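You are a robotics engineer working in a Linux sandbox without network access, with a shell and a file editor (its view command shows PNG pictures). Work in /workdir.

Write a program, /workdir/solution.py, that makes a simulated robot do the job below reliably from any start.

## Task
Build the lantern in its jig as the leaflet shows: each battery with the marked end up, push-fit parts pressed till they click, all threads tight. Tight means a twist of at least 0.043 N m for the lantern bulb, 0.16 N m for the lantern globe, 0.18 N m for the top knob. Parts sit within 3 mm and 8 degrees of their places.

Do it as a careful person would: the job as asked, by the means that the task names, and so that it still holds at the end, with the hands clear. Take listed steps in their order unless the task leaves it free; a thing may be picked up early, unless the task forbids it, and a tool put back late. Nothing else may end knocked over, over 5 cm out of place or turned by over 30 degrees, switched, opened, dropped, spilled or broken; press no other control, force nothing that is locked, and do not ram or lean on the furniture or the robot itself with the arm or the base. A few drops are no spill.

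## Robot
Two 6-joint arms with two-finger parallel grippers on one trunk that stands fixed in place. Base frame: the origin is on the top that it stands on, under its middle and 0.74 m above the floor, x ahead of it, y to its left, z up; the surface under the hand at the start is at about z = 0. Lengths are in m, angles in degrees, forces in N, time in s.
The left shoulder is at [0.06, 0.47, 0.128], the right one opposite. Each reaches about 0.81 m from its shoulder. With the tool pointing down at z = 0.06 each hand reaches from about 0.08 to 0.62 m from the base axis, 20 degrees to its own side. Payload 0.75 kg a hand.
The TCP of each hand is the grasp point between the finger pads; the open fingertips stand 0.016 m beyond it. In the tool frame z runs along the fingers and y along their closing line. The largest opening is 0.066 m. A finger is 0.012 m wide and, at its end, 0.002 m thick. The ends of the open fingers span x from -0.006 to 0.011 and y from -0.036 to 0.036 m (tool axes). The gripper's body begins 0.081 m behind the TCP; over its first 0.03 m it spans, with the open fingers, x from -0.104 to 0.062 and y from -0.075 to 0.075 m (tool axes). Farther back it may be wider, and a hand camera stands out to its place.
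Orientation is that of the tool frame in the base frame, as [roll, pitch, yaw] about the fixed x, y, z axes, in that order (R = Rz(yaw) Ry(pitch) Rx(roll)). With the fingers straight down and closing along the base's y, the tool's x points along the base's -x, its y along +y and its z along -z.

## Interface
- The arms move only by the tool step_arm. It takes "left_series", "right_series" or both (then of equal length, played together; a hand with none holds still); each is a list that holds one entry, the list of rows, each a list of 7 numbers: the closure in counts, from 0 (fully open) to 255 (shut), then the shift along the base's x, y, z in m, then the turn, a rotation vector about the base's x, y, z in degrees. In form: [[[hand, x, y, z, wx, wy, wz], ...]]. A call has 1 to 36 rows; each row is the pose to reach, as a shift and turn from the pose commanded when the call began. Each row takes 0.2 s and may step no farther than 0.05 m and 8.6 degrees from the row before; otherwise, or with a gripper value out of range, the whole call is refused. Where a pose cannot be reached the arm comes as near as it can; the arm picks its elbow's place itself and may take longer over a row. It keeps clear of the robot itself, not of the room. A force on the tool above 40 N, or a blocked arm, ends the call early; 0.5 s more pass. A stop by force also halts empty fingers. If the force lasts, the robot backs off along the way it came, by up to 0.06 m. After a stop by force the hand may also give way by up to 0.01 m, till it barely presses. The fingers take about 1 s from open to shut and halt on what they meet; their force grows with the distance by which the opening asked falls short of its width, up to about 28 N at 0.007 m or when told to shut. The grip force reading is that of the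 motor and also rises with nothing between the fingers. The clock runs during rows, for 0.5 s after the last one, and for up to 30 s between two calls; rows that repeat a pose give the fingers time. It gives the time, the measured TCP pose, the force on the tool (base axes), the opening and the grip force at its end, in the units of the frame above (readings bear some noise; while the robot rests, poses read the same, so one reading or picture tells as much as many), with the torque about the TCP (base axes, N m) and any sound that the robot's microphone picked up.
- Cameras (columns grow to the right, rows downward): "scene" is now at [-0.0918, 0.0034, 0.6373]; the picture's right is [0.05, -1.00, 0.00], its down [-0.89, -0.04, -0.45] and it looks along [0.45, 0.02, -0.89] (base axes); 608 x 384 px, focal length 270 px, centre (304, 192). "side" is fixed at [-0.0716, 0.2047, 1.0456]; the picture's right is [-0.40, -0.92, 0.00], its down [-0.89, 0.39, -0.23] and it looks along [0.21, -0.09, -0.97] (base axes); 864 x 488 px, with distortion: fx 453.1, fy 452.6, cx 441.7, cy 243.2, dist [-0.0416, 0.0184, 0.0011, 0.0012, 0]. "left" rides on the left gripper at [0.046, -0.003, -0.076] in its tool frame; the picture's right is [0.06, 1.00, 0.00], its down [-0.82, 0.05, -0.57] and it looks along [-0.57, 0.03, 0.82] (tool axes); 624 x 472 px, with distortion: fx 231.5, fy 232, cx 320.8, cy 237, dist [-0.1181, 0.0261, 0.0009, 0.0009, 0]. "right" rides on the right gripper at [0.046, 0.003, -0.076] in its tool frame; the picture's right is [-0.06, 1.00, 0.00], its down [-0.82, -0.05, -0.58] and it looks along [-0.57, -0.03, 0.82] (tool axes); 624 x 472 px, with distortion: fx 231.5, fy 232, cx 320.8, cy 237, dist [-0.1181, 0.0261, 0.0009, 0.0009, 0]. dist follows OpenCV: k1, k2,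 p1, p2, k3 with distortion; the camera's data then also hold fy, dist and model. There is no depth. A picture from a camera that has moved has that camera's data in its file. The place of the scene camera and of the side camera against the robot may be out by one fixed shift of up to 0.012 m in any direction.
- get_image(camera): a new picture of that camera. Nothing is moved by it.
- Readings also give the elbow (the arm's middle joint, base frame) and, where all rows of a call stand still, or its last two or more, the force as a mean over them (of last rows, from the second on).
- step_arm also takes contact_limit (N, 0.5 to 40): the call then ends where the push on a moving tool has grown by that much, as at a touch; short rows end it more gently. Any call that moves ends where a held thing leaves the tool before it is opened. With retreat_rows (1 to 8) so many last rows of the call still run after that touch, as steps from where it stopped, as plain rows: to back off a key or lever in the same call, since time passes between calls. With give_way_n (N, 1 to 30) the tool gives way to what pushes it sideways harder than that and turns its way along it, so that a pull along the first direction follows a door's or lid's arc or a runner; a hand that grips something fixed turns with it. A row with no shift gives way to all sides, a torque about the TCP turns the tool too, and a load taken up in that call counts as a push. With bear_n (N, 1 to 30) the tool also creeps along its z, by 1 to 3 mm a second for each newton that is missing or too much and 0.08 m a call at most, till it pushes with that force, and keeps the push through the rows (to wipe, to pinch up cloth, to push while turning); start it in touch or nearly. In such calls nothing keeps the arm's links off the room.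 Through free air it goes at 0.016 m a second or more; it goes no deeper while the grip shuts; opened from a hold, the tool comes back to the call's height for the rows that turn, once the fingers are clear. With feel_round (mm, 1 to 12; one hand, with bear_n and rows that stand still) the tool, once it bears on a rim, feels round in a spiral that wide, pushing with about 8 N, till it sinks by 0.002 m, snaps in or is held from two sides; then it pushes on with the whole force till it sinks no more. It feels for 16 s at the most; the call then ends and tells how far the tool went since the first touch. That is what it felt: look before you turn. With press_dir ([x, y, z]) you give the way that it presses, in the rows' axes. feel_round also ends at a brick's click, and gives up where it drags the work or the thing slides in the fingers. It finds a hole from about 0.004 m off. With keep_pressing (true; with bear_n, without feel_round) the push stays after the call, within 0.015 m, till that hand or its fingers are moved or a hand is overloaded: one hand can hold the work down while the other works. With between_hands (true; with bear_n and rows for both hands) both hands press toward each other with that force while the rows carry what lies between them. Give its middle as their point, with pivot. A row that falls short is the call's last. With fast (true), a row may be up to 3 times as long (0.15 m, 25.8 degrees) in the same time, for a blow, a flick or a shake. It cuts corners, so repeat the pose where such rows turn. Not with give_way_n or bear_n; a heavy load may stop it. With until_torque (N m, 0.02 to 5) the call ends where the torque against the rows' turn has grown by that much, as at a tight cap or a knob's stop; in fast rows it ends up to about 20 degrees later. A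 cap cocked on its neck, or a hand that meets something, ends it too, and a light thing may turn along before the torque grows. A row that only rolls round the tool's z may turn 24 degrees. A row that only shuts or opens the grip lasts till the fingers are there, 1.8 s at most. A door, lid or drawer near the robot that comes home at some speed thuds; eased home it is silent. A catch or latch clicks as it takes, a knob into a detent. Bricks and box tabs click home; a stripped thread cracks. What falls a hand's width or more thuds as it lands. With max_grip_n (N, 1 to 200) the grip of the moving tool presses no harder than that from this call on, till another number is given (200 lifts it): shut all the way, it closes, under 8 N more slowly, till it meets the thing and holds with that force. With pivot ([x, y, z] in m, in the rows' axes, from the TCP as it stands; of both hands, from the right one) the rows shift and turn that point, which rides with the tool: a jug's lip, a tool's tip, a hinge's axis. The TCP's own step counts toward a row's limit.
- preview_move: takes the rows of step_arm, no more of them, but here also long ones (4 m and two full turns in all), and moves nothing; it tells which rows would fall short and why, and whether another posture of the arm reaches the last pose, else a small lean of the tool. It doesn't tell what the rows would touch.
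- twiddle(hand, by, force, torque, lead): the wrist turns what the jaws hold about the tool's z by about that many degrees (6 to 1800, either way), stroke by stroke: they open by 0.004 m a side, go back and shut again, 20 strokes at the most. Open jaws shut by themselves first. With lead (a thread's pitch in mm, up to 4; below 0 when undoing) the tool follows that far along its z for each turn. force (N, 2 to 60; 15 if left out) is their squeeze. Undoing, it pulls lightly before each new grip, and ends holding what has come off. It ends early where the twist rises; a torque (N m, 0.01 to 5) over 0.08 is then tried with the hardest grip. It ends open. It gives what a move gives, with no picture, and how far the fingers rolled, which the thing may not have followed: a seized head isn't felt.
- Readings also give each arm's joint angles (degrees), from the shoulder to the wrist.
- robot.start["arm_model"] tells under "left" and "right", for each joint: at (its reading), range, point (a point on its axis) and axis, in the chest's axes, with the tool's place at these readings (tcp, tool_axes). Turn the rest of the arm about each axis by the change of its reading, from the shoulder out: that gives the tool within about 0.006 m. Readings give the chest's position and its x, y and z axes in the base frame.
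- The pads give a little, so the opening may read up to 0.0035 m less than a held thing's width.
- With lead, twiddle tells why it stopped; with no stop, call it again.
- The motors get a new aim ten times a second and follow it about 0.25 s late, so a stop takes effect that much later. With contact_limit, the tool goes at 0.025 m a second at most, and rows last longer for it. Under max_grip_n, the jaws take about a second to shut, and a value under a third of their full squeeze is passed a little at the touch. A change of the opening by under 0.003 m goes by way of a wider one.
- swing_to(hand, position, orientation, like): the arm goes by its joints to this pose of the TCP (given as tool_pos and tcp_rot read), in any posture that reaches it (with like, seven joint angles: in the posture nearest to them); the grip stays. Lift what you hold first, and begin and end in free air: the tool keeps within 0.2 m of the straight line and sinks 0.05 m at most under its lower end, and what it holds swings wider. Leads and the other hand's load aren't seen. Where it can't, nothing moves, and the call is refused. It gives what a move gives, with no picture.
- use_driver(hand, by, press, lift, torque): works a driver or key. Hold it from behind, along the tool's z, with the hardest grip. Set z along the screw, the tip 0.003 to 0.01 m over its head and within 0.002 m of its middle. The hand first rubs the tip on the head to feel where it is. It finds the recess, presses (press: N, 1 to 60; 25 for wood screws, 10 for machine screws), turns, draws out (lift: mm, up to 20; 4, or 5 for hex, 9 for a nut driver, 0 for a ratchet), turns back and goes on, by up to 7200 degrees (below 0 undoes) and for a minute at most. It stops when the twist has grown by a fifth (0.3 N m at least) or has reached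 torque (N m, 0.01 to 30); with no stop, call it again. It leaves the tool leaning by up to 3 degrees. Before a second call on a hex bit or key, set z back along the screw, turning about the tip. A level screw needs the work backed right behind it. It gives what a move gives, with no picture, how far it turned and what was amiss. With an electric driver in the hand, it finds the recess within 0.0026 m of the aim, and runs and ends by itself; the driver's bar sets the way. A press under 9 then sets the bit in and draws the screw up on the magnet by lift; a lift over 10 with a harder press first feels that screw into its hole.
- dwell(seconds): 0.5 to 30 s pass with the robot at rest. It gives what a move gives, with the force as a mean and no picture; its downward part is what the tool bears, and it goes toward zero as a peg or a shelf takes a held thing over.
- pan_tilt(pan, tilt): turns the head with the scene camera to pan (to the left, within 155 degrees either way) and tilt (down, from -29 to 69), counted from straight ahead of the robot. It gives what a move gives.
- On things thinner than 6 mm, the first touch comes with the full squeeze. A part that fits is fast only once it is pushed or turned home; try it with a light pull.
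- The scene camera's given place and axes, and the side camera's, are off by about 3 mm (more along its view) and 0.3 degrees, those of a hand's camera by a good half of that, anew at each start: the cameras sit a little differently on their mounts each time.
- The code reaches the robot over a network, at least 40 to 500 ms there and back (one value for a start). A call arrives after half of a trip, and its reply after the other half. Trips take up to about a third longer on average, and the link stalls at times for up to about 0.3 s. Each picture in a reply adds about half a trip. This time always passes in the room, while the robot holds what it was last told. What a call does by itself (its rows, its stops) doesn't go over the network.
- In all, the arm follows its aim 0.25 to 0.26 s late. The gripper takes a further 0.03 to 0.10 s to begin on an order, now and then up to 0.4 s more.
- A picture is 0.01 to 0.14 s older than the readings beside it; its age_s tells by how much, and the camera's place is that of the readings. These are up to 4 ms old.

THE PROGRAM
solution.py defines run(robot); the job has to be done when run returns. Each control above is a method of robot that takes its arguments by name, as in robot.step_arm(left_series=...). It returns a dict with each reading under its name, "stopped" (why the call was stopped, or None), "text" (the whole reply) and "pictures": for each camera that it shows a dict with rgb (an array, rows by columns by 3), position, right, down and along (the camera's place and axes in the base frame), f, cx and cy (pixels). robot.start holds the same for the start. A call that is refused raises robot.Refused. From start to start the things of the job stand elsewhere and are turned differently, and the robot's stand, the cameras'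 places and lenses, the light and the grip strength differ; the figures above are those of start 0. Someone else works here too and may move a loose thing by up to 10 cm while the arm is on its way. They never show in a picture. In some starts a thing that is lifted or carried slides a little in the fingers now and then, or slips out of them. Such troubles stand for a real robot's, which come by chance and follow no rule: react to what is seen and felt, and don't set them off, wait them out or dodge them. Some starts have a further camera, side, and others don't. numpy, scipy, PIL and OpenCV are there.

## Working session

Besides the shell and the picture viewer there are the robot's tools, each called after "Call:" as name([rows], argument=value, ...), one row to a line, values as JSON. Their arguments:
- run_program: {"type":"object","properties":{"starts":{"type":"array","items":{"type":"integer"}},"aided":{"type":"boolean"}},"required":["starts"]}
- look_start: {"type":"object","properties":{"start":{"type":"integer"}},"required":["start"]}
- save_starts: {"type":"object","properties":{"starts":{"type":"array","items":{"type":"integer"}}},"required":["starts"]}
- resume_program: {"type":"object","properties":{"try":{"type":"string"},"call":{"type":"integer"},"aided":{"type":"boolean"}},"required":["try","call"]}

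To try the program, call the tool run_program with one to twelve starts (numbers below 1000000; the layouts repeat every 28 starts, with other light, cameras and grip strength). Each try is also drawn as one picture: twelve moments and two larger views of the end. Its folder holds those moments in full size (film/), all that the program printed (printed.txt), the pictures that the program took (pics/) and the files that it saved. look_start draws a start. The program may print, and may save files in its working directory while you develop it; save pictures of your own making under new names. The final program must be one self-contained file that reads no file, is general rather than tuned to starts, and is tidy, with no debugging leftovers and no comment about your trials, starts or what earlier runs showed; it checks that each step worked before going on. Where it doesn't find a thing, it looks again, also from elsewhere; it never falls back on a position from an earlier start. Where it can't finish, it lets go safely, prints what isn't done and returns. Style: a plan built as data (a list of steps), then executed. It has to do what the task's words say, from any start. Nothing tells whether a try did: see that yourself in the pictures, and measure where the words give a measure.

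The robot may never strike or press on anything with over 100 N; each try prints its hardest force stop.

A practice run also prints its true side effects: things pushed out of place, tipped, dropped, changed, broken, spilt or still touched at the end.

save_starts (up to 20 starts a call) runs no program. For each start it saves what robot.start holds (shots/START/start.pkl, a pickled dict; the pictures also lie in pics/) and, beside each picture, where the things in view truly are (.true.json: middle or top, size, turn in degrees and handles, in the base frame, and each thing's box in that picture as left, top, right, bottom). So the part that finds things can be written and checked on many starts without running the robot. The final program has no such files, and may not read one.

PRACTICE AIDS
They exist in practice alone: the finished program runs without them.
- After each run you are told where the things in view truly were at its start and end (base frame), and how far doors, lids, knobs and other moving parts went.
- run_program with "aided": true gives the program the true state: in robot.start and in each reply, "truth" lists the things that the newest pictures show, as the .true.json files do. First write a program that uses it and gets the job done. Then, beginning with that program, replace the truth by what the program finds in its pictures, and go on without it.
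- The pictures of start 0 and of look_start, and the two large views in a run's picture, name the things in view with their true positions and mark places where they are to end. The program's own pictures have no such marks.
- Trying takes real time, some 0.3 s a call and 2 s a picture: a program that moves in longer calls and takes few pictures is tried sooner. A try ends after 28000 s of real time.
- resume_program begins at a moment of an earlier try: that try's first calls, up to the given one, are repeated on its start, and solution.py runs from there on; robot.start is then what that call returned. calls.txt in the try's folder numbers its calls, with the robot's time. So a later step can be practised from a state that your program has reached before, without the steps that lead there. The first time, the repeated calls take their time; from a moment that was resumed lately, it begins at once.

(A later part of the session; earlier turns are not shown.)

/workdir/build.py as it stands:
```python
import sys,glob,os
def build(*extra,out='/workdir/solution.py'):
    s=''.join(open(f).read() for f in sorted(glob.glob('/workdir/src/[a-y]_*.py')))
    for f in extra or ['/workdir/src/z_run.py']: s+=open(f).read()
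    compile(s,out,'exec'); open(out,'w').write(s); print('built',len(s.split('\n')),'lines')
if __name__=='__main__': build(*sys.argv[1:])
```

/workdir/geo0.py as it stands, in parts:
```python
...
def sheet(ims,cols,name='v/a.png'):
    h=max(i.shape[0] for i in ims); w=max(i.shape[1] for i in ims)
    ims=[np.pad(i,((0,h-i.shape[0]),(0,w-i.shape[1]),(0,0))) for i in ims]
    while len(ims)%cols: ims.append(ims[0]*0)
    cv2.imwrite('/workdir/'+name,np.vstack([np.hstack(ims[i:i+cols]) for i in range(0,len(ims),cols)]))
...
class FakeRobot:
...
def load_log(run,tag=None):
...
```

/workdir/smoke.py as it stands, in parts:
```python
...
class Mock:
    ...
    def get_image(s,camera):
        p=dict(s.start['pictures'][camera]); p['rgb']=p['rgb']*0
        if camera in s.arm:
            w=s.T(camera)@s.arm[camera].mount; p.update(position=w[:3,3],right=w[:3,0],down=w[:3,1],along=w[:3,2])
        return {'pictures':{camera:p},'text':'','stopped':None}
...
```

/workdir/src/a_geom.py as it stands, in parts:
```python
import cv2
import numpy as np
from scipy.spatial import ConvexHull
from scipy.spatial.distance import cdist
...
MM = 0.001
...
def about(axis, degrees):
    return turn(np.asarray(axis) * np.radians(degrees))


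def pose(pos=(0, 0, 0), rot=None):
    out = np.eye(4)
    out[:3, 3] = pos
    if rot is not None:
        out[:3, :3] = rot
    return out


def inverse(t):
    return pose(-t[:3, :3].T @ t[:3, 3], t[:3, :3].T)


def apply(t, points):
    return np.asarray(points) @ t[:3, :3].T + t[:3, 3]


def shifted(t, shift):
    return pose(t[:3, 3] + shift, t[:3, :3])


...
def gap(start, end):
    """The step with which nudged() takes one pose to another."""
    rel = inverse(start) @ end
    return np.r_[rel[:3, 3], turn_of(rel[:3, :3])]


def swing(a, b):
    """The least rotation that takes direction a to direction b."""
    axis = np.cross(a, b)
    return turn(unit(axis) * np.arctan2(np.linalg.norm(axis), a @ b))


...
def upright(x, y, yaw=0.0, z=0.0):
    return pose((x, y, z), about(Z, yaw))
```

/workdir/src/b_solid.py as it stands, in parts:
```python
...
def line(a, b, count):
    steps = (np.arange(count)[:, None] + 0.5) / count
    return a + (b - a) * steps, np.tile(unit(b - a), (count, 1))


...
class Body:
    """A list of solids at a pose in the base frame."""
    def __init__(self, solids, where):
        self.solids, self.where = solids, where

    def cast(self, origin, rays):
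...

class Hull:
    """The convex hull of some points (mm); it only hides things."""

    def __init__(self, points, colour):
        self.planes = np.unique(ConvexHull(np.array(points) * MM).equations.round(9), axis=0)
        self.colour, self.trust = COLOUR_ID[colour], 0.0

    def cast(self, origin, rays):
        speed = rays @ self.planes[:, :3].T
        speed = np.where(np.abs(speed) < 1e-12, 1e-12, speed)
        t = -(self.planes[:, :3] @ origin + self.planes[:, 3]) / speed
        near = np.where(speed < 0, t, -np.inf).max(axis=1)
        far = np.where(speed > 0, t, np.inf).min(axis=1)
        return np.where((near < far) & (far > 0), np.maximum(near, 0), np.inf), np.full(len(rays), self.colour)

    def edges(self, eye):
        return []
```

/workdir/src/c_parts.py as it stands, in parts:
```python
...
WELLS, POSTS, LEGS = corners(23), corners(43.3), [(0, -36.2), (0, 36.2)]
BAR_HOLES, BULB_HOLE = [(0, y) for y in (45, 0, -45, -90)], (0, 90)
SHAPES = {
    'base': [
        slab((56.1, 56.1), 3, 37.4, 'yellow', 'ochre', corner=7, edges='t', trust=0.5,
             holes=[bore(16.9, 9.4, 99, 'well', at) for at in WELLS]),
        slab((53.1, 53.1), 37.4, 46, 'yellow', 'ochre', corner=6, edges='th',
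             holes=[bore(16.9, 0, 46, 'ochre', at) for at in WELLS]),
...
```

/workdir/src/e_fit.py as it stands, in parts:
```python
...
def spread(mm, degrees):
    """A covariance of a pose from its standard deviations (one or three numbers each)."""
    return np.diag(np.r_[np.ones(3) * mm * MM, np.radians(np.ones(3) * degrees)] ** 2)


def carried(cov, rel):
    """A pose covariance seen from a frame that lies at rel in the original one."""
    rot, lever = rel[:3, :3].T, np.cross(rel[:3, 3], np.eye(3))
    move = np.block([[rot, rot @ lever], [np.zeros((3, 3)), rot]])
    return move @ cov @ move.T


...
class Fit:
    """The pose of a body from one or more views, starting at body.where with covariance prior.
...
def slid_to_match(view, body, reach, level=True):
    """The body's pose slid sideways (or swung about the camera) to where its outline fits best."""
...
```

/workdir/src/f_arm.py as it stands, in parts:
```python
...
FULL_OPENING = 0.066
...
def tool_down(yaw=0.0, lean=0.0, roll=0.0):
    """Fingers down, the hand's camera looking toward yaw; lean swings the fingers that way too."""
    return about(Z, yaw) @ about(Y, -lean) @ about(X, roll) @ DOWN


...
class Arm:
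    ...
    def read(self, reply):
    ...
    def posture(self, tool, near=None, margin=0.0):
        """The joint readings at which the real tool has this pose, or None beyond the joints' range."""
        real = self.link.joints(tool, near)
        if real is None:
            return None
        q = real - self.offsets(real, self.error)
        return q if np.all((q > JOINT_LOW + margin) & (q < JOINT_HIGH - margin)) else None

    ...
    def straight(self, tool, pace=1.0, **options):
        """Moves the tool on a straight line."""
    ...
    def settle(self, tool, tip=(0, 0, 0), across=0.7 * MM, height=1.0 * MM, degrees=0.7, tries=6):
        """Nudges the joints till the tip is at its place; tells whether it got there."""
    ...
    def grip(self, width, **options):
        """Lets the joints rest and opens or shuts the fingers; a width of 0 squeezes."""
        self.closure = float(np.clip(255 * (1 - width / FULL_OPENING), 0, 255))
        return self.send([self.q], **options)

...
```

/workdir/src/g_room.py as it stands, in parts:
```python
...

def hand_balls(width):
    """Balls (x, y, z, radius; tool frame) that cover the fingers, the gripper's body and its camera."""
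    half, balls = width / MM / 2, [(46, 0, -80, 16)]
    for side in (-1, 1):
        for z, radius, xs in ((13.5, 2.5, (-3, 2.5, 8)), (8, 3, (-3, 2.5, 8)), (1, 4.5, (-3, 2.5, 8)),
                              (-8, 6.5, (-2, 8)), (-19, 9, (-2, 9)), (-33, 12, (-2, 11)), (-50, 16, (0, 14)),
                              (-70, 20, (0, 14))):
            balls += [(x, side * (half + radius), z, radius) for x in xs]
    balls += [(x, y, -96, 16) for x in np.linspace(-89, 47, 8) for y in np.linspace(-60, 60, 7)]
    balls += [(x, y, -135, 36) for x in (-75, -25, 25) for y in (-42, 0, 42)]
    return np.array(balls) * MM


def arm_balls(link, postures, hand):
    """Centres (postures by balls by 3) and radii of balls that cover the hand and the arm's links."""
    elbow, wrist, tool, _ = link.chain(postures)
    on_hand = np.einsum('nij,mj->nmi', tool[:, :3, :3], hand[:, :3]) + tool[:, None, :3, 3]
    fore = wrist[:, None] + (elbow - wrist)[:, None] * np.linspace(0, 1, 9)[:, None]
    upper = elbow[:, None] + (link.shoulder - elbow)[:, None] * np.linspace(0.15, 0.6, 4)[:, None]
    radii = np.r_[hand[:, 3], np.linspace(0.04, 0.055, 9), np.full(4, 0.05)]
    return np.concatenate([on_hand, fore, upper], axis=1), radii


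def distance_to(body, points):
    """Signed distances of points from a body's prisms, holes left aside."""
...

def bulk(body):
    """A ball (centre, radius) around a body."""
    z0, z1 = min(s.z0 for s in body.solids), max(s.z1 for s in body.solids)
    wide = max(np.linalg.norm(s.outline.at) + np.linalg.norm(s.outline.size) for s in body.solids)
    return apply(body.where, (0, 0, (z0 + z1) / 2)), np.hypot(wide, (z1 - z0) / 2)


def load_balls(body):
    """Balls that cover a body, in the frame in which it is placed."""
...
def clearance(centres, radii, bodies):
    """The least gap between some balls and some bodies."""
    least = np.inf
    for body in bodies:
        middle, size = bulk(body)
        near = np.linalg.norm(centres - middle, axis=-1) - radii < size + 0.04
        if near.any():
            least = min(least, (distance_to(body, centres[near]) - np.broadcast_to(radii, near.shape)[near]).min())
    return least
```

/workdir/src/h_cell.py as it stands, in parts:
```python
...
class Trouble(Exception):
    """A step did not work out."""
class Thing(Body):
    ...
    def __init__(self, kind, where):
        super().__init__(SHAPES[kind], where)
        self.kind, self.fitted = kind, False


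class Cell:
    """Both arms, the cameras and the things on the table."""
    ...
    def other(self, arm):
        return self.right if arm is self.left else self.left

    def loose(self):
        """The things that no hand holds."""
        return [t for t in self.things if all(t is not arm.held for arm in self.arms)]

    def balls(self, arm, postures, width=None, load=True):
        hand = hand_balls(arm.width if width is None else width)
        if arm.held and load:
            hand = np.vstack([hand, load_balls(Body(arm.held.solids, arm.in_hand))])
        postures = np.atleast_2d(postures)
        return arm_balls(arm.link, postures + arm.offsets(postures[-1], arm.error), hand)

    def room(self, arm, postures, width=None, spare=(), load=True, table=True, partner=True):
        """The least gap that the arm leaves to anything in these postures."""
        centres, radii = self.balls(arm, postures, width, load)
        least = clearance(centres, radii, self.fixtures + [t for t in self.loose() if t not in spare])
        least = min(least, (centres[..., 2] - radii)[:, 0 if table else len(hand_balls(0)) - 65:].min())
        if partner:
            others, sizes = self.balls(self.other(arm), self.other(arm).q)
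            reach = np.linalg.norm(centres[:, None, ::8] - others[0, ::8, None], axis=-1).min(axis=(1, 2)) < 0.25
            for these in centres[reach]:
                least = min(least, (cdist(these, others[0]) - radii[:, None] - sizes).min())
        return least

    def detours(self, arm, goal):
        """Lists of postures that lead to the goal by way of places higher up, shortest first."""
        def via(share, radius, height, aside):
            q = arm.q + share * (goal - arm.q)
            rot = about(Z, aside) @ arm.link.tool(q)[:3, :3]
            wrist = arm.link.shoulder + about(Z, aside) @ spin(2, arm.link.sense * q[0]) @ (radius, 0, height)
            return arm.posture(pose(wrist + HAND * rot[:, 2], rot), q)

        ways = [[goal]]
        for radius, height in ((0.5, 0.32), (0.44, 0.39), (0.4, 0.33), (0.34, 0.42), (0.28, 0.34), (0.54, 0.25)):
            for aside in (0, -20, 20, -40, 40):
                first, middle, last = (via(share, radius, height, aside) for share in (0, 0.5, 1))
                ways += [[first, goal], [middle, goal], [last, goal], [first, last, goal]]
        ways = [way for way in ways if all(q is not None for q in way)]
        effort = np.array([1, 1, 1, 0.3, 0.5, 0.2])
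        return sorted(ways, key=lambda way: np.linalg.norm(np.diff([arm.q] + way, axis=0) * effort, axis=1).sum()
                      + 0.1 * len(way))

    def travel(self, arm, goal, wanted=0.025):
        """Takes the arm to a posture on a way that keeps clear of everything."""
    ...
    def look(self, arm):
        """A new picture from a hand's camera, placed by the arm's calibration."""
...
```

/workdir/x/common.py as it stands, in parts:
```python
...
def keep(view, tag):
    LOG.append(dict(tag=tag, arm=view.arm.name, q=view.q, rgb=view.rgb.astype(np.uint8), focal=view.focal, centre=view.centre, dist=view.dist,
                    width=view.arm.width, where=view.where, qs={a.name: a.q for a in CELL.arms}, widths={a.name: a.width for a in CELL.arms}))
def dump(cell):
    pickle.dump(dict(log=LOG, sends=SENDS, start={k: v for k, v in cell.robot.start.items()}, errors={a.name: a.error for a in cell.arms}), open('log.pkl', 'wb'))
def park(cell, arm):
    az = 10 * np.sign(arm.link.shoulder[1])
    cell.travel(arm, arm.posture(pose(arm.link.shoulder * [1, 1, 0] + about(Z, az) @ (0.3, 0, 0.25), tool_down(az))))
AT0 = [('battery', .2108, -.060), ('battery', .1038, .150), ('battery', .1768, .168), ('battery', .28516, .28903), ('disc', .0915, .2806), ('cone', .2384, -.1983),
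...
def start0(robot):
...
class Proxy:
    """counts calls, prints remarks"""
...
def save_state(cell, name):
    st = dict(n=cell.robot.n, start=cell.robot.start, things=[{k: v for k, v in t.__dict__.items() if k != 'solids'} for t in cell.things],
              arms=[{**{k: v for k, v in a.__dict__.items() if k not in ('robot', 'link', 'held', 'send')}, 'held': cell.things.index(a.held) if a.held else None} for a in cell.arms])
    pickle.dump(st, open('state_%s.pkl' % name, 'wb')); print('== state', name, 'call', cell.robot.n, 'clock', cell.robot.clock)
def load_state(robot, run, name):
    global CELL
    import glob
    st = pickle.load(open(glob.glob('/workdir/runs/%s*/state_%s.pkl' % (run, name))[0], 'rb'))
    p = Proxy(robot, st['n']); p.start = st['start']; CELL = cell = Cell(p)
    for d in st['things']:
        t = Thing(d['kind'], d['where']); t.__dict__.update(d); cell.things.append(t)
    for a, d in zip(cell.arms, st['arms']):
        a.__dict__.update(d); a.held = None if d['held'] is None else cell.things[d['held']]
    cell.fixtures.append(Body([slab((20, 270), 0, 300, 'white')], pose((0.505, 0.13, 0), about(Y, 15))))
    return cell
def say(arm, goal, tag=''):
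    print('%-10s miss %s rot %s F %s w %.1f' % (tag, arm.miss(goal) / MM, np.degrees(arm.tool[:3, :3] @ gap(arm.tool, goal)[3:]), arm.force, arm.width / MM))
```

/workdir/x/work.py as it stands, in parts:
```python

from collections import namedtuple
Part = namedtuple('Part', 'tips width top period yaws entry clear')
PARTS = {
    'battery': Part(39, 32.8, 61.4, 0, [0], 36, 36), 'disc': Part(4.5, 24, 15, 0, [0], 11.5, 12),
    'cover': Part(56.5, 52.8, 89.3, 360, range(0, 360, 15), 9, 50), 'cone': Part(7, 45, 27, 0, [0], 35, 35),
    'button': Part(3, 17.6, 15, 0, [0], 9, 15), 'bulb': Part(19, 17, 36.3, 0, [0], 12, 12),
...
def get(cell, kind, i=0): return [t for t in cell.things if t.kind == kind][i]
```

```bash
cd /workdir; cat > src/j_route.py <<'EOF'


# ---------------------------------------------------------------- choosing hands, holds and stops

# width: between the fingers; tips, under: how near the fingertips come to the foot, or from below to the top;
# period: of its symmetry about z (0: round); yaws: directions to hold it from; lying: height of its axis if it lies.
Part = namedtuple('Part', 'width tips under top period yaws lying')
PARTS = {
    'battery': Part(32.8, 39, 39, 61.4, 0, [0], 16.4),
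    'disc': Part(24, 4.5, None, 15, 0, [0], None),
    'cover': Part(52.8, 56.5, None, 89.3, 360, range(0, 360, 30), None),
    'cone': Part(45, 5, 10, 26.8, 0, [0], 22.5),
    'button': Part(17.6, 3, 3, 15, 0, [0], 8.8),
    'bulb': Part(17, 19, None, 36.3, 0, [0], 8.5),
    'tube': Part(29, 26, 26, 47.8, 0, [0], 14.5),
    'gasket': Part(60.2, 1.5, 1.5, 7.8, 0, [0], None),
    'globe': Part(59.6, 70, None, 123.3, 0, [0], 30),
    'bar': Part(12, 80, 80, 103.5, 0, [0], 6),
    'hood': Part(38, 7.8, None, 18, 180, [90], None),
    'washer': Part(26, 1.5, 1.5, 7.8, 0, [0], None),
    'knob': Part(30, 4, 4, 19.8, 0, [0], 15),
    'handle': Part(12.8, 58, None, 75.5, 180, [90], None)}
LEANS = (0, 15, 30, 45, 52, 60, -15, -38, -45)
PAD = np.array([3, 0, 10]) * MM
TIP_CORNERS = np.array([(x, y, 16.3) for x in (-3.5, 10) for y in (-1, 1)]) * MM
OVER, ON_SIDE = about(X, 180), about(Y, 90)

Hold = namedtuple('Hold', 'in_hand lean cost')
Grasp = namedtuple('Grasp', 'arm hold source target place')


def opening_for(kind, play):
    return min((PARTS[kind].width + 2 * play) * MM, FULL_OPENING)


def holds_of(kind):
    """The ways to hold a part: from either end, straight or leaning about the fingers' closing line."""
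    part, holds = PARTS[kind], []
    ends = [(pose(), part.tips)] + [(pose(Z * part.top * MM, OVER), part.under)] * bool(part.under)
    for (end, tips), yaw, lean in product(ends, part.yaws, LEANS):
        rot, (cos, sin) = tool_down(yaw, lean), np.abs(about(Z, lean)[:2, 0])
        tool = pose(Z * (tips + 6 * cos + 6.5 * sin) * MM - rot @ PAD, rot)
        holds.append(Hold(inverse(end @ tool), lean, abs(lean) / 60 + 0.1 * (lean < 0)))
        short = 6.3 * sin + 7 * cos + 1.2 - (part.lying or np.inf)
        if short > 0 and not -30 < lean < 50:
            tool = shifted(tool, -X * np.sign(lean) * short * MM)
            holds.append(Hold(inverse(end @ tool), lean, holds[-1].cost + 0.3))
    return holds


class Place:
    """A pose in which a part can rest.

    entry: how far above it (mm) the part begins to slide in; clear: how far above it the part is free;
    leans: those allowed there; cost: of stopping there on the way.
    """

    def __init__(self, where, entry=0.0, clear=0.0, leans=LEANS, cost=0.0):
        self.where, self.entry, self.clear, self.leans, self.cost = where, entry, max(entry, clear), leans, cost


class Router:
    """Finds the cheapest series of grasps that takes a thing to a place, if need be by way of stops."""

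    def __init__(self, cell, thing):
        self.cell, self.thing, self.part = cell, thing, PARTS[thing.kind]
        self.holds = holds_of(thing.kind)

    def access(self, arm, place, hold, opening):
        """The risk of this hold at this place, and the equivalent pose of the part for which it is least."""
        heights = np.array([0, 5, 15, max(40, place.clear + 10)])
        choices = []
        for angle in range(0, 360, self.part.period or 15):
            where = place.where @ pose(rot=about(Z, angle))
            tool = where @ inverse(hold.in_hand)
            if tool[2, 2] > -0.45 or abs(tool[2, 1]) > 0.3:
                continue
            if apply(tool, TIP_CORNERS * (1, opening / MM / 2, 1))[:, 2].min() < 0.8 * MM:
                continue
            low, high = (arm.posture(shifted(tool, Z * h * MM), margin=0.06) for h in heights[[0, -1]])
            if low is not None and high is not None:
                strain = 0.03 * low[5] ** 2 + 0.1 * low[3] ** 2 + 0.4 * (low[4] < 0.4) + 0.4 * (high[2] < 0.6)
                choices.append((strain, angle, where, tool))
        best = np.inf, None
        for strain, _, where, tool in sorted(choices):
            risk = strain
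            for height in heights:
                if risk >= best[0]:
                    break
                q = arm.posture(shifted(tool, Z * height * MM))
                room = -1 if q is None else self.cell.room(arm, [q], opening, [self.thing], grasping=True) / MM
                risk += np.inf if room < 0.3 else 1.5 * max(0, 1 - room / min(7 + height / 3, 20)) ** 2
            if risk < best[0]:
                best = risk, where
        return best

    def table(self, place, play=6):
        """Cost and pose for every arm and hold that works at a place."""
        found = {}
        for arm, (number, hold) in product(self.cell.arms, enumerate(self.holds)):
            if hold.lean in place.leans:
                risk, where = self.access(arm, place, hold, opening_for(self.thing.kind, play))
                if where is not None:
                    found[arm, number] = risk + (hold.cost + 1) / 2, where
        return found

    def free_spots(self):
        """The roomiest spots of the table: between the arms, and before the left one."""
        grid = np.mgrid[0.1:0.44:0.01, -0.16:0.4:0.01].reshape(2, -1).T
        bodies = self.cell.fixtures + [t for t in self.cell.loose() if t is not self.thing]
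        room = np.min([distance_to(body, np.c_[grid, np.full(len(grid), z)]) - z / 4
                       for body in bodies for z in (0.002, 0.08)], axis=0) - bulk(self.thing)[1]
        far = np.array([np.linalg.norm(grid - arm.link.shoulder[:2], axis=1) for arm in self.cell.arms])
        spots = []
        for reach in (far.max(axis=0), far.max(axis=0), far.max(axis=0) - 0.04, far.max(axis=0) - 0.08, far[0], far[0]):
            score = np.minimum(room, 0.04) - np.maximum(reach - 0.54, 0) - 0.02 * reach
            for spot in spots:
                score[np.linalg.norm(grid - spot, axis=1) < 0.04] = -1
            if room[score.argmax()] > 0.006:
                spots.append(grid[score.argmax()])
        return spots

    def stops(self):
        kind, part, stops = self.thing.kind, self.part, []
        for spot in self.free_spots():
            if kind != 'bar':
                stops.append(Place(upright(*spot), cost=1.5 * (kind in ('bulb', 'handle'))))
            if kind == 'handle':
                stops += [Place(upright(*spot, yaw), cost=1.5) for yaw in (45, 90, 135)]
            if kind == 'battery':
                stops.append(Place(pose((*spot, part.top * MM), OVER)))
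            if part.lying:
                lying = pose((-part.top / 2 * MM, 0, part.lying * MM), ON_SIDE)
                stops += [Place(upright(*spot, yaw) @ lying, cost=0.5) for yaw in range(0, 360, 45)]
        for rack in self.cell.all('rack'):
            for x, y in {'bar': BAR_HOLES, 'bulb': [BULB_HOLE]}.get(kind, []):
                where = rack.where @ pose((x * MM, y * MM, 6 * MM))
                if all(np.linalg.norm((t.where - where)[:2, 3]) > 0.015 for t in self.cell.loose() if t is not rack):
                    stops.append(Place(where, 14))
        return stops

    def first_grasp(self, goal):
        """The grasp with which the best route begins."""
        source = Place(self.thing.where, clear=15 * (self.thing.where[2, 3] > 3 * MM))
        places, tables = [source, goal], [self.table(source), self.table(goal, 2.5)]
        if not all(tables):
            raise Trouble(f'no hand can get at the {self.thing.kind} or its place')

        def leg(a, b):
            return min([(tables[a][key][0] + tables[b][key][0] + places[b].cost, order, key)
                        for order, key in enumerate(tables[a]) if key in tables[b]], default=(np.inf, 0, None))

        if leg(0, 1)[0] > 1.2 + sum(min(cost for cost, _ in table.values()) for table in tables):
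            places += self.stops()
            tables += [self.table(place) for place in places[2:]]
        costs = np.array([[leg(a, b)[0] for b in range(len(places))] for a in range(len(places))])
        to_go = shortest_path(costs.T, indices=1)
        then = 1 + int(np.argmin((costs[0] + to_go)[1:]))
        cost, _, key = leg(0, then)
        if not np.isfinite(cost + to_go[then]):
            raise Trouble(f'there is no way to bring the {self.thing.kind} to its place')
        self.cost = cost + to_go[then]
        return Grasp(key[0], self.holds[key[1]], tables[0][key][1], tables[then][key][1], places[then])
EOF
python3 - <<'EOF'
import re
p='/workdir/src/a_geom.py'; s=open(p).read()
s=s.replace("import cv2\n","from collections import namedtuple\nfrom itertools import product\n\nimport cv2\n").replace("from scipy.spatial import ConvexHull","from scipy.sparse.csgraph import shortest_path\nfrom scipy.spatial import ConvexHull")
open(p,'w').write(s)
p='/workdir/src/h_cell.py'; s=open(p).read()
s=s.replace("super().__init__(SHAPES[kind], where)","super().__init__(list(SHAPES[kind]), where)")
a=s.index("    def room(self"); b=s.index("    def detours")
s=s[:a]+'''    def room(self, arm, postures, width=None, spare=(), grasping=False):
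        """The least gap that the arm leaves to anything in these postures.

        When grasping, the load, the other arm and the gap between fingers and table don't count.
        """
        centres, radii = self.balls(arm, postures, width, not grasping)
        least = clearance(centres, radii, self.fixtures + [t for t in self.loose() if t not in spare])
        least = min(least, (centres[..., 2] - radii)[:, FINGER_BALLS * grasping:].min())
        if not grasping:
            others, sizes = self.balls(self.other(arm), self.other(arm).q)
            reach = np.linalg.norm(centres[:, None, ::8] - others[0, ::8, None], axis=-1).min(axis=(1, 2)) < 0.25
            for these in centres[reach]:
                least = min(least, (cdist(these, others[0]) - radii[:, None] - sizes).min())
        return least

'''+s[b:]
s=s.replace('''    def loose(self):''','''    def all(self, kind):
        return [t for t in self.things if t.kind == kind]

    def loose(self):''')
open(p,'w').write(s)
p='/workdir/src/g_room.py'; s=open(p).read()
a=s.index("def hand_balls"); b=s.index("def arm_balls")
s=s[:a]+'''FINGER = np.array([(x, side * radius, z, radius) for side in (-1, 1) for z, radius, xs in (
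    (13.5, 2.5, (-2, 3, 8)), (8, 3, (-2, 3, 8)), (1, 4.5, (-2, 3, 8)), (-8, 6.5, (-2, 8)), (-19, 9, (-2, 9)),
    (-33, 12, (-2, 11)), (-50, 16, (0, 14)), (-70, 20, (0, 14))) for x in xs]) * MM
PALM = np.array([(46, 0, -80, 16)] + [(x, y, -96, 16) for x in np.linspace(-89, 47, 8) for y in np.linspace(-60, 60, 7)]
                + [(x, y, -135, 36) for x in (-75, -25, 25) for y in (-42, 0, 42)]) * MM
FINGER_BALLS = len(FINGER)


def hand_balls(width):
    """Balls (x, y, z, radius; tool frame) that cover the fingers, the gripper's body and its camera."""
    return np.vstack([FINGER + np.sign(FINGER) * (0, width / 2, 0, 0), PALM])


'''+s[b:]
s=s.replace('''def bulk(body):
    """A ball (centre, radius) around a body."""
    z0, z1 = min(s.z0 for s in body.solids), max(s.z1 for s in body.solids)
    wide = max(np.linalg.norm(s.outline.at) + np.linalg.norm(s.outline.size) for s in body.solids)
    return apply(body.where, (0, 0, (z0 + z1) / 2)), np.hypot(wide, (z1 - z0) / 2)
''','''def bulk(body):
    """A ball (centre, radius) around a body."""
    if body.extent is None:
        z0, z1 = min(s.z0 for s in body.solids), max(s.z1 for s in body.solids)
        wide = max(np.linalg.norm(s.outline.at) + np.linalg.norm(s.outline.size) for s in body.solids)
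        body.extent = (z0 + z1) / 2, np.hypot(wide, (z1 - z0) / 2)
    return body.where[:3, 3] + body.where[:3, 2] * body.extent[0], body.extent[1]
''')
s=s.replace("near = np.linalg.norm(centres - middle, axis=-1) - radii < size + 0.04","near = np.linalg.norm(centres - middle, axis=-1) - radii < size + min(least, 0.04)")
open(p,'w').write(s)
p='/workdir/src/b_solid.py'; s=open(p).read()
s=s.replace("        self.solids, self.where = solids, where\n","        self.solids, self.where, self.extent = solids, where, None\n")
s=s.replace('''class Hull:''','''class Placed:
    """A solid at a pose within a larger body."""

    def __init__(self, solid, where):
        self.body, self.trust = Body([solid], where), solid.trust
        self.cast = self.body.cast

    def edges(self, eye):
        where = self.body.where
        return [(apply(where, p), t @ where[:3, :3].T) for p, t in self.body.solids[0].edges(apply(inverse(where), eye))]


class Hull:''')
open(p,'w').write(s)
EOF
cat > t_route.py <<'EOF'
from geo0 import *
exec(open('x/common.py').read())
D=pickle.load(open('runs/007_start0/log.pkl','rb'))
cell,base=start0(FakeRobot(D['start']))
S=lambda x,y,z,rot=None: base.where@pose(np.array([x,y,z])*MM,rot)
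seats=[('battery',1,Place(S(23,23,71.3,OVER),36)),('battery',0,Place(S(-23,-23,71.3,OVER),36)),('battery',2,Place(S(-23,23,9.9),36)),('battery',3,Place(S(23,-23,9.9),36)),
('disc',0,Place(S(0,0,71.3),11.5)),('cover',0,Place(S(0,0,37.4),9,50)),('cone',0,Place(S(0,0,91.8),35)),('button',0,Place(S(-43.3,0,91.8),9,15)),('bulb',0,Place(S(0,0,116),12,leans=[0])),
('tube',0,Place(S(0,0,119),8,36)),('gasket',0,Place(S(0,0,91.8),14.5,78)),('globe',0,Place(S(0,0,100),7,70,leans=[0])),*[('bar',i,Place(S(*POSTS[i],91.8),9.6)) for i in range(4)],
('hood',0,Place(S(0,0,188),36)),('washer',0,Place(S(0,0,206),18)),('knob',0,Place(S(0,0,214),10,leans=[0])),('handle',0,Place(S(0,0,194),9))]
for kind,i,goal in seats:
    t=cell.all(kind)[i]
    for leg in range(4):
        t0=time.time(); r=Router(cell,t); g=r.first_grasp(goal)
        print(kind,g.arm.name,'lean',g.hold.lean,'cost %.2f'%r.cost,'to',g.target[:3,3]/MM,g.target[:3,2],'%.1fs'%(time.time()-t0))
        t.where=g.target
        if g.place is goal: break
EOF
python3 t_route.py
```

```text
battery left lean -38 cost 4.95 to [168.29 318.29  16.4 ] [0.71 0.71 0.  ] 4.9s
battery left lean 45 cost 2.42 to [325.4 138.6  71.3] [ 0. -0. -1.] 0.6s
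battery left lean 45 cost 5.04 to [211.71 361.71  16.4 ] [-0.71 -0.71  0.  ] 9.7s
battery left lean -38 cost 2.48 to [279.4  92.6  71.3] [ 0. -0. -1.] 0.9s
battery left lean 0 cost 1.60 to [279.4 138.6   9.9] [0. 0. 1.] 1.0s
battery left lean 0 cost 1.59 to [325.4  92.6   9.9] [0. 0. 1.] 0.9s
disc left lean 0 cost 1.04 to [302.4 115.6  71.3] [0. 0. 1.] 0.7s
cover left lean 0 cost 1.01 to [302.4 115.6  37.4] [0. 0. 1.] 1.2sTraceback (most recent call last):
  File "/workdir/t_route.py", line 13, in <module>
    t0=time.time(); r=Router(cell,t); g=r.first_grasp(goal)
                                        ~~~~~~~~~~~~~^^^^^^
  File "/workdir/src/j_route.py", line 147, in first_grasp
    raise Trouble(f'no hand can get at the {self.thing.kind} or its place')
geo0.Trouble: no hand can get at the cone or its place
```

```bash
cd /workdir; sed -i "s/'cone': Part(45, 5, 10,/'cone': Part(45, 10, 12,/" src/j_route.py; sed -i "s/Place(S(0,0,91.8),35))/Place(S(0,0,98),29))/" t_route.py; python3 t_route.py 2>&1 | tail -n +9
```

```text
cone right lean 30 cost 2.67 to [302.4 115.6  98. ] [0. 0. 1.] 1.2s
button left lean 30 cost 2.60 to [259.1 115.6  91.8] [0. 0. 1.] 2.0s
bulb right lean 0 cost 3.71 to [140. -40.   0.] [0. 0. 1.] 7.2s
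bulb left lean 0 cost 1.16 to [302.4 115.6 116. ] [0. 0. 1.] 1.0s
tube left lean 15 cost 1.38 to [302.4 115.6 119. ] [0. 0. 1.] 0.9s
gasket left lean 15 cost 2.68 to [302.4 115.6  91.8] [0. 0. 1.] 1.5s
globe left lean 0 cost 1.00 to [302.4 115.6 100. ] [0. 0. 1.] 0.6s
bar left lean 30 cost 1.50 to [259.1  72.3  91.8] [0. 0. 1.] 1.1s
bar left lean 30 cost 1.69 to [259.1 158.9  91.8] [0. 0. 1.] 1.0s
bar right lean 30 cost 1.60 to [345.7  72.3  91.8] [0. 0. 1.] 0.7s
bar right lean 0 cost 2.60 to [329.55 -49.58   6.  ] [0. 0. 1.] 3.9s
bar left lean 15 cost 1.59 to [345.7 158.9  91.8] [0. 0. 1.] 0.7s
hood left lean 0 cost 1.02 to [302.4 115.6 188. ] [0. 0. 1.] 0.1s
washer right lean -38 cost 3.00 to [302.4 115.6 206. ] [0. 0. 1.] 0.9s
knob right lean 0 cost 2.00 to [130.   0.   0.] [0. 0. 1.] 5.7s
knob left lean 0 cost 1.00 to [302.4 115.6 214. ] [0. 0. 1.] 0.4s
handle right lean 52 cost 2.13 to [302.4 115.6 194. ] [0. 0. 1.] 0.1s
```

```bash
cd /workdir; cat > x/work.py <<'EOF'

SEATS = {'disc': (0, 0, 71.3), 'cover': (0, 0, 37.4)}
def level_spread(where, mm, degrees): return carried(spread(np.array(mm), np.array(degrees)), pose(rot=where[:3, :3]))
def lantern(cell):
    base = cell.all('base')[0]
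    return base, [t for t in cell.things if t.fitted or t is base]
def refit(cell, v):
    base, members = lantern(cell)
    group = Body([Placed(s, inverse(base.where) @ t.where) for t in members for s in t.solids], base.where)
    others, v.others, v.doubt = v.others, [b for b in v.others if all(b is not t for t in members)], spread(.5, .2)
    f = Fit(group, [v], spread(np.array([.5, .5, .1]), np.array([.05, .05, .4])), reaches=(4, 2.5, 2)); v.others = others
    print('  lantern', f.step[:3] / MM, np.degrees(f.step[3:]), 'seen', gap(base.where, f.seen_at[0]) * np.r_[[1e3] * 3, [57] * 3], 'agree %.2f' % f.agreement, f.count)
    move = f.where @ inverse(base.where)
    for t in members: t.where = move @ t.where
    return f.seen_at[0]

def in_hand(cell, arm, tag='', prior=None):
    v = cell.look(arm); keep(v, 'hand ' + arm.held.kind); v.doubt = spread(0, 0); before = arm.in_hand
    body = [b for b in v.others if b.solids is arm.held.solids][0]
    f = Fit(body, [v], spread(np.array([1.5, 1.5, 1]), 1.5) if prior is None else prior); arm.in_hand = inverse(arm.tool) @ f.where; body.where = f.where
    print('  in hand', tag, (arm.in_hand[:3, 3] - before[:3, 3]) / MM, np.degrees(before[:3, :3] @ f.step[3:]), 'agree %.2f' % f.agreement, f.count, 'sd', (np.sqrt(np.diag(f.cov)) * np.r_[[1e3] * 3, [57] * 3]), 'w %.1f' % (arm.width / MM))
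    return v

def top_of(thing): return max(apply(thing.where, np.r_[0, 0, z])[2] for z in (0, PARTS[thing.kind].top * MM)) + np.hypot(*thing.where[:2, 2]) * PARTS[thing.kind].width / 2 * MM

def pick(cell, thing, g):
    arm, hold, part = g.arm, g.hold.in_hand, PARTS[thing.kind]; thing.where = g.source
    arm.closure = 255 * (1 - opening_for(thing.kind, 6) / FULL_OPENING)
    tool = thing.where @ inverse(hold); above = top_of(thing) + 22 * MM - apply(tool, TIP_CORNERS)[:, 2].min()
    cell.travel(arm, arm.posture(shifted(tool, Z * above)))
    v = cell.look(arm); keep(v, 'over ' + thing.kind)
    f = Fit(thing, [v], level_spread(thing.where, (3, 3, .4), (.3, .3, 3) if thing.where[2, 3] < .003 or thing.kind not in ('bar', 'handle') else (2, 2, 2)))
    print('  over', thing.where[:3, :3] @ f.step[:3] / MM, np.degrees(thing.where[:3, :3] @ f.step[3:]), 'agree %.2f' % f.agreement, f.count)
    if f.agreement < .45:
        at, score = slid_to_match(v, thing, 150); print('  ! moved', (at - thing.where)[:3, 3] / MM, score); thing.where = at
        f = Fit(thing, [v], level_spread(thing.where, (8, 8, .4), (.3, .3, 10)), reaches=(12, 8, 6, 4, 2)); thing.where = f.where
        return False
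    thing.where = f.where; grasp = thing.where @ inverse(hold); n = cell.robot.n
    arm.settle(shifted(grasp, Z * (above - 17 * MM)), across=1.0 * MM, height=3 * MM)
    if above > .04: arm.straight(shifted(grasp, Z * 4 * MM))
    arm.settle(grasp, across=1.0 * MM, height=0.8 * MM); say(arm, grasp, ' at %d' % (cell.robot.n - n))
    arm.grip(0); say(arm, grasp, ' grip')
    assert abs(arm.width / MM - part.width) < 5, 'missed'
    arm.held, arm.in_hand = thing, inverse(arm.tool) @ thing.where
    arm.in_hand[1, 3] -= apply(arm.in_hand, (0, 0, apply(inverse(hold), PAD)[2]))[1]
    arm.straight(shifted(arm.tool, Z * .035))
    in_hand(cell, arm, 'lifted')
    return True

def goal_for(g, seat, h):
    now = g.arm.in_hand
    if PARTS[g.arm.held.kind].period: return shifted(seat, Z * h * MM) @ inverse(now)
    rot = seat[:3, :3] @ g.hold.in_hand[:3, :3].T
    rot = swing((rot @ now[:3, :3])[:, 2], seat[:3, 2]) @ rot
    return pose(seat[:3, 3] + Z * h * MM - rot @ now[:3, 3], rot)

def foot(g):
    down = 0 if g.target[2, 2] > .5 else 1 if g.target[2, 2] < -.5 else .5
    return np.array([0, 0, down * PARTS[g.arm.held.kind].top * MM])
def height(g, seat): return (apply(g.arm.tool @ g.arm.in_hand, foot(g)) - apply(seat, foot(g))) / MM

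def bring(cell, g, on_lantern):
    arm, seat, entry, clear = g.arm, g.target, g.place.entry, g.place.clear
    base = cell.all('base')[0]; rel = inverse(base.where) @ seat
    cell.travel(arm, arm.posture(goal_for(g, seat, clear + 18)))
    n = cell.robot.n; tip = apply(arm.in_hand, foot(g))
    if entry:
        if clear > entry + 15: in_hand(cell, arm, 'high')
        arm.settle(goal_for(g, seat, clear + 8), tip, across=1.5 * MM, height=3 * MM)
        if clear > entry + 5: arm.straight(goal_for(g, seat, entry + 8))
    v = in_hand(cell, arm, 'above'); tip = apply(arm.in_hand, foot(g))
    if on_lantern: seat = refit(cell, v) @ rel
    ok = arm.settle(goal_for(g, seat, entry + 2.5), tip, across=(.7 if entry else 2) * MM); print('  aligned', ok, cell.robot.n - n, height(g, seat), 'F', arm.force)
    return seat

def lower(g, seat, hs, **o):
    for h in hs:
        g.arm.straight(goal_for(g, seat, h), free=False, **o); print('   to', h, height(g, seat), 'F', g.arm.force)
def bear(g, seat, n, **o):
    t0 = g.arm.robot.clock; g.arm.bear(n, **o); print('   bear', n, o, height(g, seat), g.arm.force, '%.1fs' % (g.arm.robot.clock - t0))

def release(cell, g, seat, fitted=True):
    arm = g.arm; thing = arm.held
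    arm.grip(opening_for(thing.kind, 2.5 if g.place.entry else 5)); arm.held = None; thing.where = seat
    up = max(top_of(t) for t in [thing] + lantern(cell)[1] * fitted) + 15 * MM - apply(arm.tool, TIP_CORNERS)[:, 2].min()
    arm.straight(shifted(arm.tool, Z * up), free=False)
    after(cell, arm, thing, fitted)
def after(cell, arm, thing, fitted=True):
    v = cell.look(arm); keep(v, 'after ' + thing.kind)
    f = Fit(thing, [v], level_spread(thing.where, (1.5, 1.5, 3), (2, 2, 2))); print('  after', thing.where[:3, :3] @ f.step[:3] / MM, np.degrees(thing.where[:3, :3] @ f.step[3:]), 'agree %.2f' % f.agreement, f.count)
    thing.fitted = fitted
    if not fitted: thing.where = shifted(thing.where, (f.where - thing.where)[:3, 3] * (1, 1, 0))

def fetch(cell, thing, at, entry, clear=0, leans=LEANS, rot=None):
    """all legs; ends holding the thing aligned over its seat"""
    base = cell.all('base')[0]
    for leg in range(6):
        goal = Place(base.where @ pose(np.array(at) * MM, rot), entry, clear, leans)
        r = Router(cell, thing); g = r.first_grasp(goal)
        print('plan', thing.kind, g.arm.name, 'lean', g.hold.lean, 'cost %.2f' % r.cost, 'to', g.target[:3, 3] / MM, 'call', cell.robot.n)
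        park(cell, cell.other(g.arm))
        if not pick(cell, thing, g): continue
        seat = bring(cell, g, g.place is goal)
        if g.place is goal: return g, seat
        lower(g, seat, ((g.place.entry - 4, 2) if g.place.entry else ()) + (-1.5,)); release(cell, g, seat, False)
def get(cell, kind, i=0): return cell.all(kind)[i]
def save_held(cell, name, g, seat):
    cell.extra = (g.arm.name, tuple(g.hold), g.source, g.target, g.place.__dict__, seat); save_state(cell, name)
def load_held(robot, run, name):
    cell = load_state(robot, run, name); arm, hold, source, target, place, seat = cell.extra
    return cell, Grasp(getattr(cell, arm), Hold(*hold), source, target, Place(**place)), seat
EOF
python3 - <<'EOF'
p='/workdir/x/common.py'; s=open(p).read()
s=s.replace("st = dict(n=cell.robot.n,","st = dict(extra=getattr(cell, 'extra', None), n=cell.robot.n,").replace("CELL = cell = Cell(p)\n","CELL = cell = Cell(p); cell.extra = st['extra']\n")
s=s.replace("""    cell.travel(arm, arm.posture(pose(arm.link.shoulder * [1, 1, 0] + about(Z, az) @ (0.3, 0, 0.25), tool_down(az))))""","""    q = arm.posture(pose(arm.link.shoulder * [1, 1, 0] + about(Z, az) @ (0.3, 0, 0.25), tool_down(az)))
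    if np.abs(q - arm.q).max() > 0.1: cell.travel(arm, q)""")
open(p,'w').write(s)
EOF
cat > x/e3.py <<'EOF'

def run(robot):
    cell, base = start0(Proxy(robot))
    try:
        for i, at, rot in ((1, (23, 23, 71.3), OVER), (0, (-23, -23, 71.3), OVER), (3, (-23, 23, 9.9), None), (2, (23, -23, 9.9), None)):
            g, seat = fetch(cell, get(cell, 'battery', i), at, 36, rot=rot)
            if i == 2: bear(g, seat, 8, feel_round=3)
            else: lower(g, seat, (31, 15, 2, -2))
            release(cell, g, seat); save_state(cell, 'bat%d' % i)
        g, seat = fetch(cell, get(cell, 'disc'), (0, 0, 71.3), 11.5); save_held(cell, 'disc_over', g, seat)
        lower(g, seat, (8, 2, -2, -5)); release(cell, g, seat); save_state(cell, 'disc')
        g, seat = fetch(cell, get(cell, 'cover'), (0, 0, 37.4), 9, 50); save_held(cell, 'cover_over', g, seat)
        lower(g, seat, (7, 4, 1, -1, -3, -5, -7)); release(cell, g, seat); save_state(cell, 'cover')
    finally:
        dump(cell)
EOF
python3 build.py x/common.py x/work.py x/e3.py
```

```text
built 1398 lines
```

Call:
run_program(starts=[0], aided=true)

```text
start 0: the program crashed; ended at 32 s after 19 calls; force stops 0; side effects: none; picture: runs/012_start0/film.png
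truly, at the start (base frame, m): large battery middle [0.203, -0.061, 0.031], turned 83.0 degrees; large battery middle [0.096, 0.149, 0.031], turned 46.0 degrees; large battery middle [0.169, 0.167, 0.031], turned 113.0 degrees; large battery middle [0.277, 0.288, 0.031], turned -63.0 degrees; contact disc middle [0.083, 0.28, 0.008], turned 47.0 degrees; reflector cone middle [0.231, -0.199, 0.014], turned 151.0 degrees; diffuser tube middle [0.41, 0.03, 0.024], turned -138.0 degrees; globe gasket middle [0.407, 0.17, 0.004], turned 115.0 degrees; lantern hood middle [0.311, 0.433, 0.009], turned 146.0 degrees; sealing washer middle [0.259, -0.009, 0.004], turned -105.0 degrees; battery cover middle [0.39, 0.28, 0.045], turned -90.0 degrees; switch button middle [0.258, -0.12, 0.008], turned 47.0 degrees; lantern bulb middle [0.299, -0.277, 0.019], turned 102.0 degrees; lantern globe middle [0.153, 0.065, 0.062], turned 131.0 degrees; guard bar middle [0.322, -0.049, 0.058], turned -79.0 degrees; guard bar middle [0.331, -0.094, 0.058], turned -79.0 degrees
truly, at the end (base frame, m): large battery middle [0.203, -0.061, 0.031], turned 83.0 degrees; large battery middle [0.176, 0.345, 0.016], turned -46.0 degrees; large battery middle [0.169, 0.167, 0.031], turned 113.0 degrees; large battery middle [0.277, 0.288, 0.031], turned -63.0 degrees; contact disc middle [0.083, 0.28, 0.008], turned 47.0 degrees; reflector cone middle [0.231, -0.199, 0.014], turned 151.0 degrees; diffuser tube middle [0.41, 0.03, 0.024], turned -138.0 degrees; globe gasket middle [0.407, 0.17, 0.004], turned 115.0 degrees; lantern hood middle [0.311, 0.433, 0.009], turned 146.0 degrees; sealing washer middle [0.259, -0.009, 0.004], turned -105.0 degrees; battery cover middle [0.39,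 0.28, 0.045], turned -90.0 degrees; switch button middle [0.258, -0.12, 0.008], turned 47.0 degrees; lantern bulb middle [0.299, -0.277, 0.019], turned 102.0 degrees; lantern globe middle [0.153, 0.065, 0.062], turned 131.0 degrees; guard bar middle [0.322, -0.049, 0.058], turned -79.0 degrees; guard bar middle [0.331, -0.094, 0.058], turned -79.0 degrees
plan battery left lean -38 cost 4.95 to [168.29 318.29  16.4 ] call 0
  over [ 0.42 -0.09 -0.33] [ 0.01 -0.02 -0.05] agree 0.96 72
 at 4      miss [ 0.85 -0.45 -0.77] rot [-0.15 -0.29 -0.15] F [-0.7  0.8  1.8] w 45.0
 grip      miss [ 0.54 -0.15 -0.59] rot [-0.02 -0.16 -0.07] F [ 2.3 -1.2  0.1] w 31.6
  in hand lifted [-0.1  -0.34  3.36] [-0.2   1.34 -0.16] agree 0.98 65 sd [0.14 0.39 0.24 0.41 0.16 1.49] w 31.6
  in hand above [-1.42 -0.15 -2.26] [-0.49 -1.06 -0.36] agree 0.75 66 sd [0.12 0.48 0.52 0.51 0.15 1.49] w 31.6
  aligned True 4 [-1.26 -0.84  2.32] F [ 1.7 -0.6  0.8]
   to -1.5 [-1.93 -0.45  0.82] F [-8.7  2.2 11.7]
  after [-0.93  1.58  1.36] [-1.64  1.65  5.17] agree 0.58 81
plan battery left lean 45 cost 2.42 to [325.4 138.6  71.3] call 19
Traceback (most recent call last):
  File "solution.py", line 1388, in run
    g, seat = fetch(cell, get(cell, 'battery', i), at, 36, rot=rot)
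              ~~~~~^^^^^^^^^^^^^^^^^^^^^^^^^^^^^^^^^^^^^^^^^^^^^^^^
  File "solution.py", line 1373, in fetch
    if not pick(cell, thing, g): continue
           ~~~~^^^^^^^^^^^^^^^^
  File "solution.py", line 1301, in pick
    cell.travel(arm, arm.posture(shifted(tool, Z * above)))
    ~~~~~~~~~~~^^^^^^^^^^^^^^^^^^^^^^^^^^^^^^^^^^^^^^^^^^^^
  File "solution.py", line 955, in travel
    raise Trouble(f'the {arm.name} arm finds no free way')
<run_path>.Trouble: the left arm finds no free way
```

```bash
cd /workdir; cat > vw.py <<'EOF'
import sys
from geo0 import *
run=sys.argv[1]; views,cell,D=load_log(run)
idx=[int(a) for a in sys.argv[2:]] or range(len(views))[-6:]
ims=[]
for i in idx:
    v=views[i]; im=np.ascontiguousarray(v.rgb.astype(np.uint8)[::-1,::-1,::-1]); cv2.putText(im,'%d %s'%(i,v.tag),(5,20),0,.6,(0,0,255),2); ims.append(cv2.resize(im,None,fx=.8,fy=.8,interpolation=cv2.INTER_AREA))
sheet(ims,min(3,len(ims))); print(len(views))
EOF
python3 vw.py 012
```

```text
4
```

View /workdir/v/a.png

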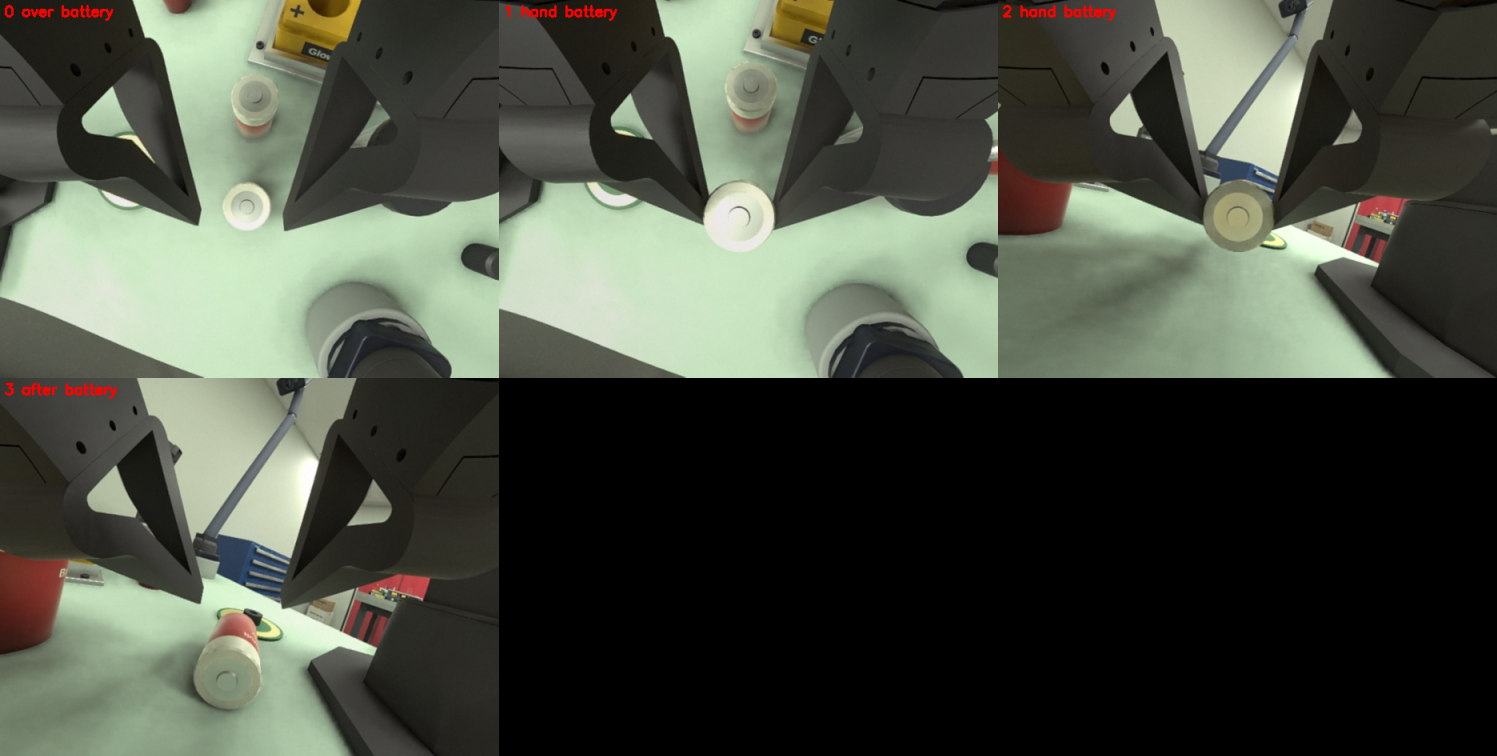

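```bash
cd /workdir; cat > solution.py <<'EOF'
def run(robot):
    for i in range(4):
        r = robot.get_image(camera='left')
        print([(t['centre'], t['yaw']) for t in r['truth']['things'] if 'large' in t['name'] and t['centre'][2] < .02] if isinstance(r['truth'], dict) else [(t['centre'], t['yaw']) for t in r['truth'] if 'large' in t['name'] and t['centre'][2] < .02])
        print(robot.dwell(seconds=3 if i < 2 else 20)['clock'])
EOF
```

```text
(no output)
```

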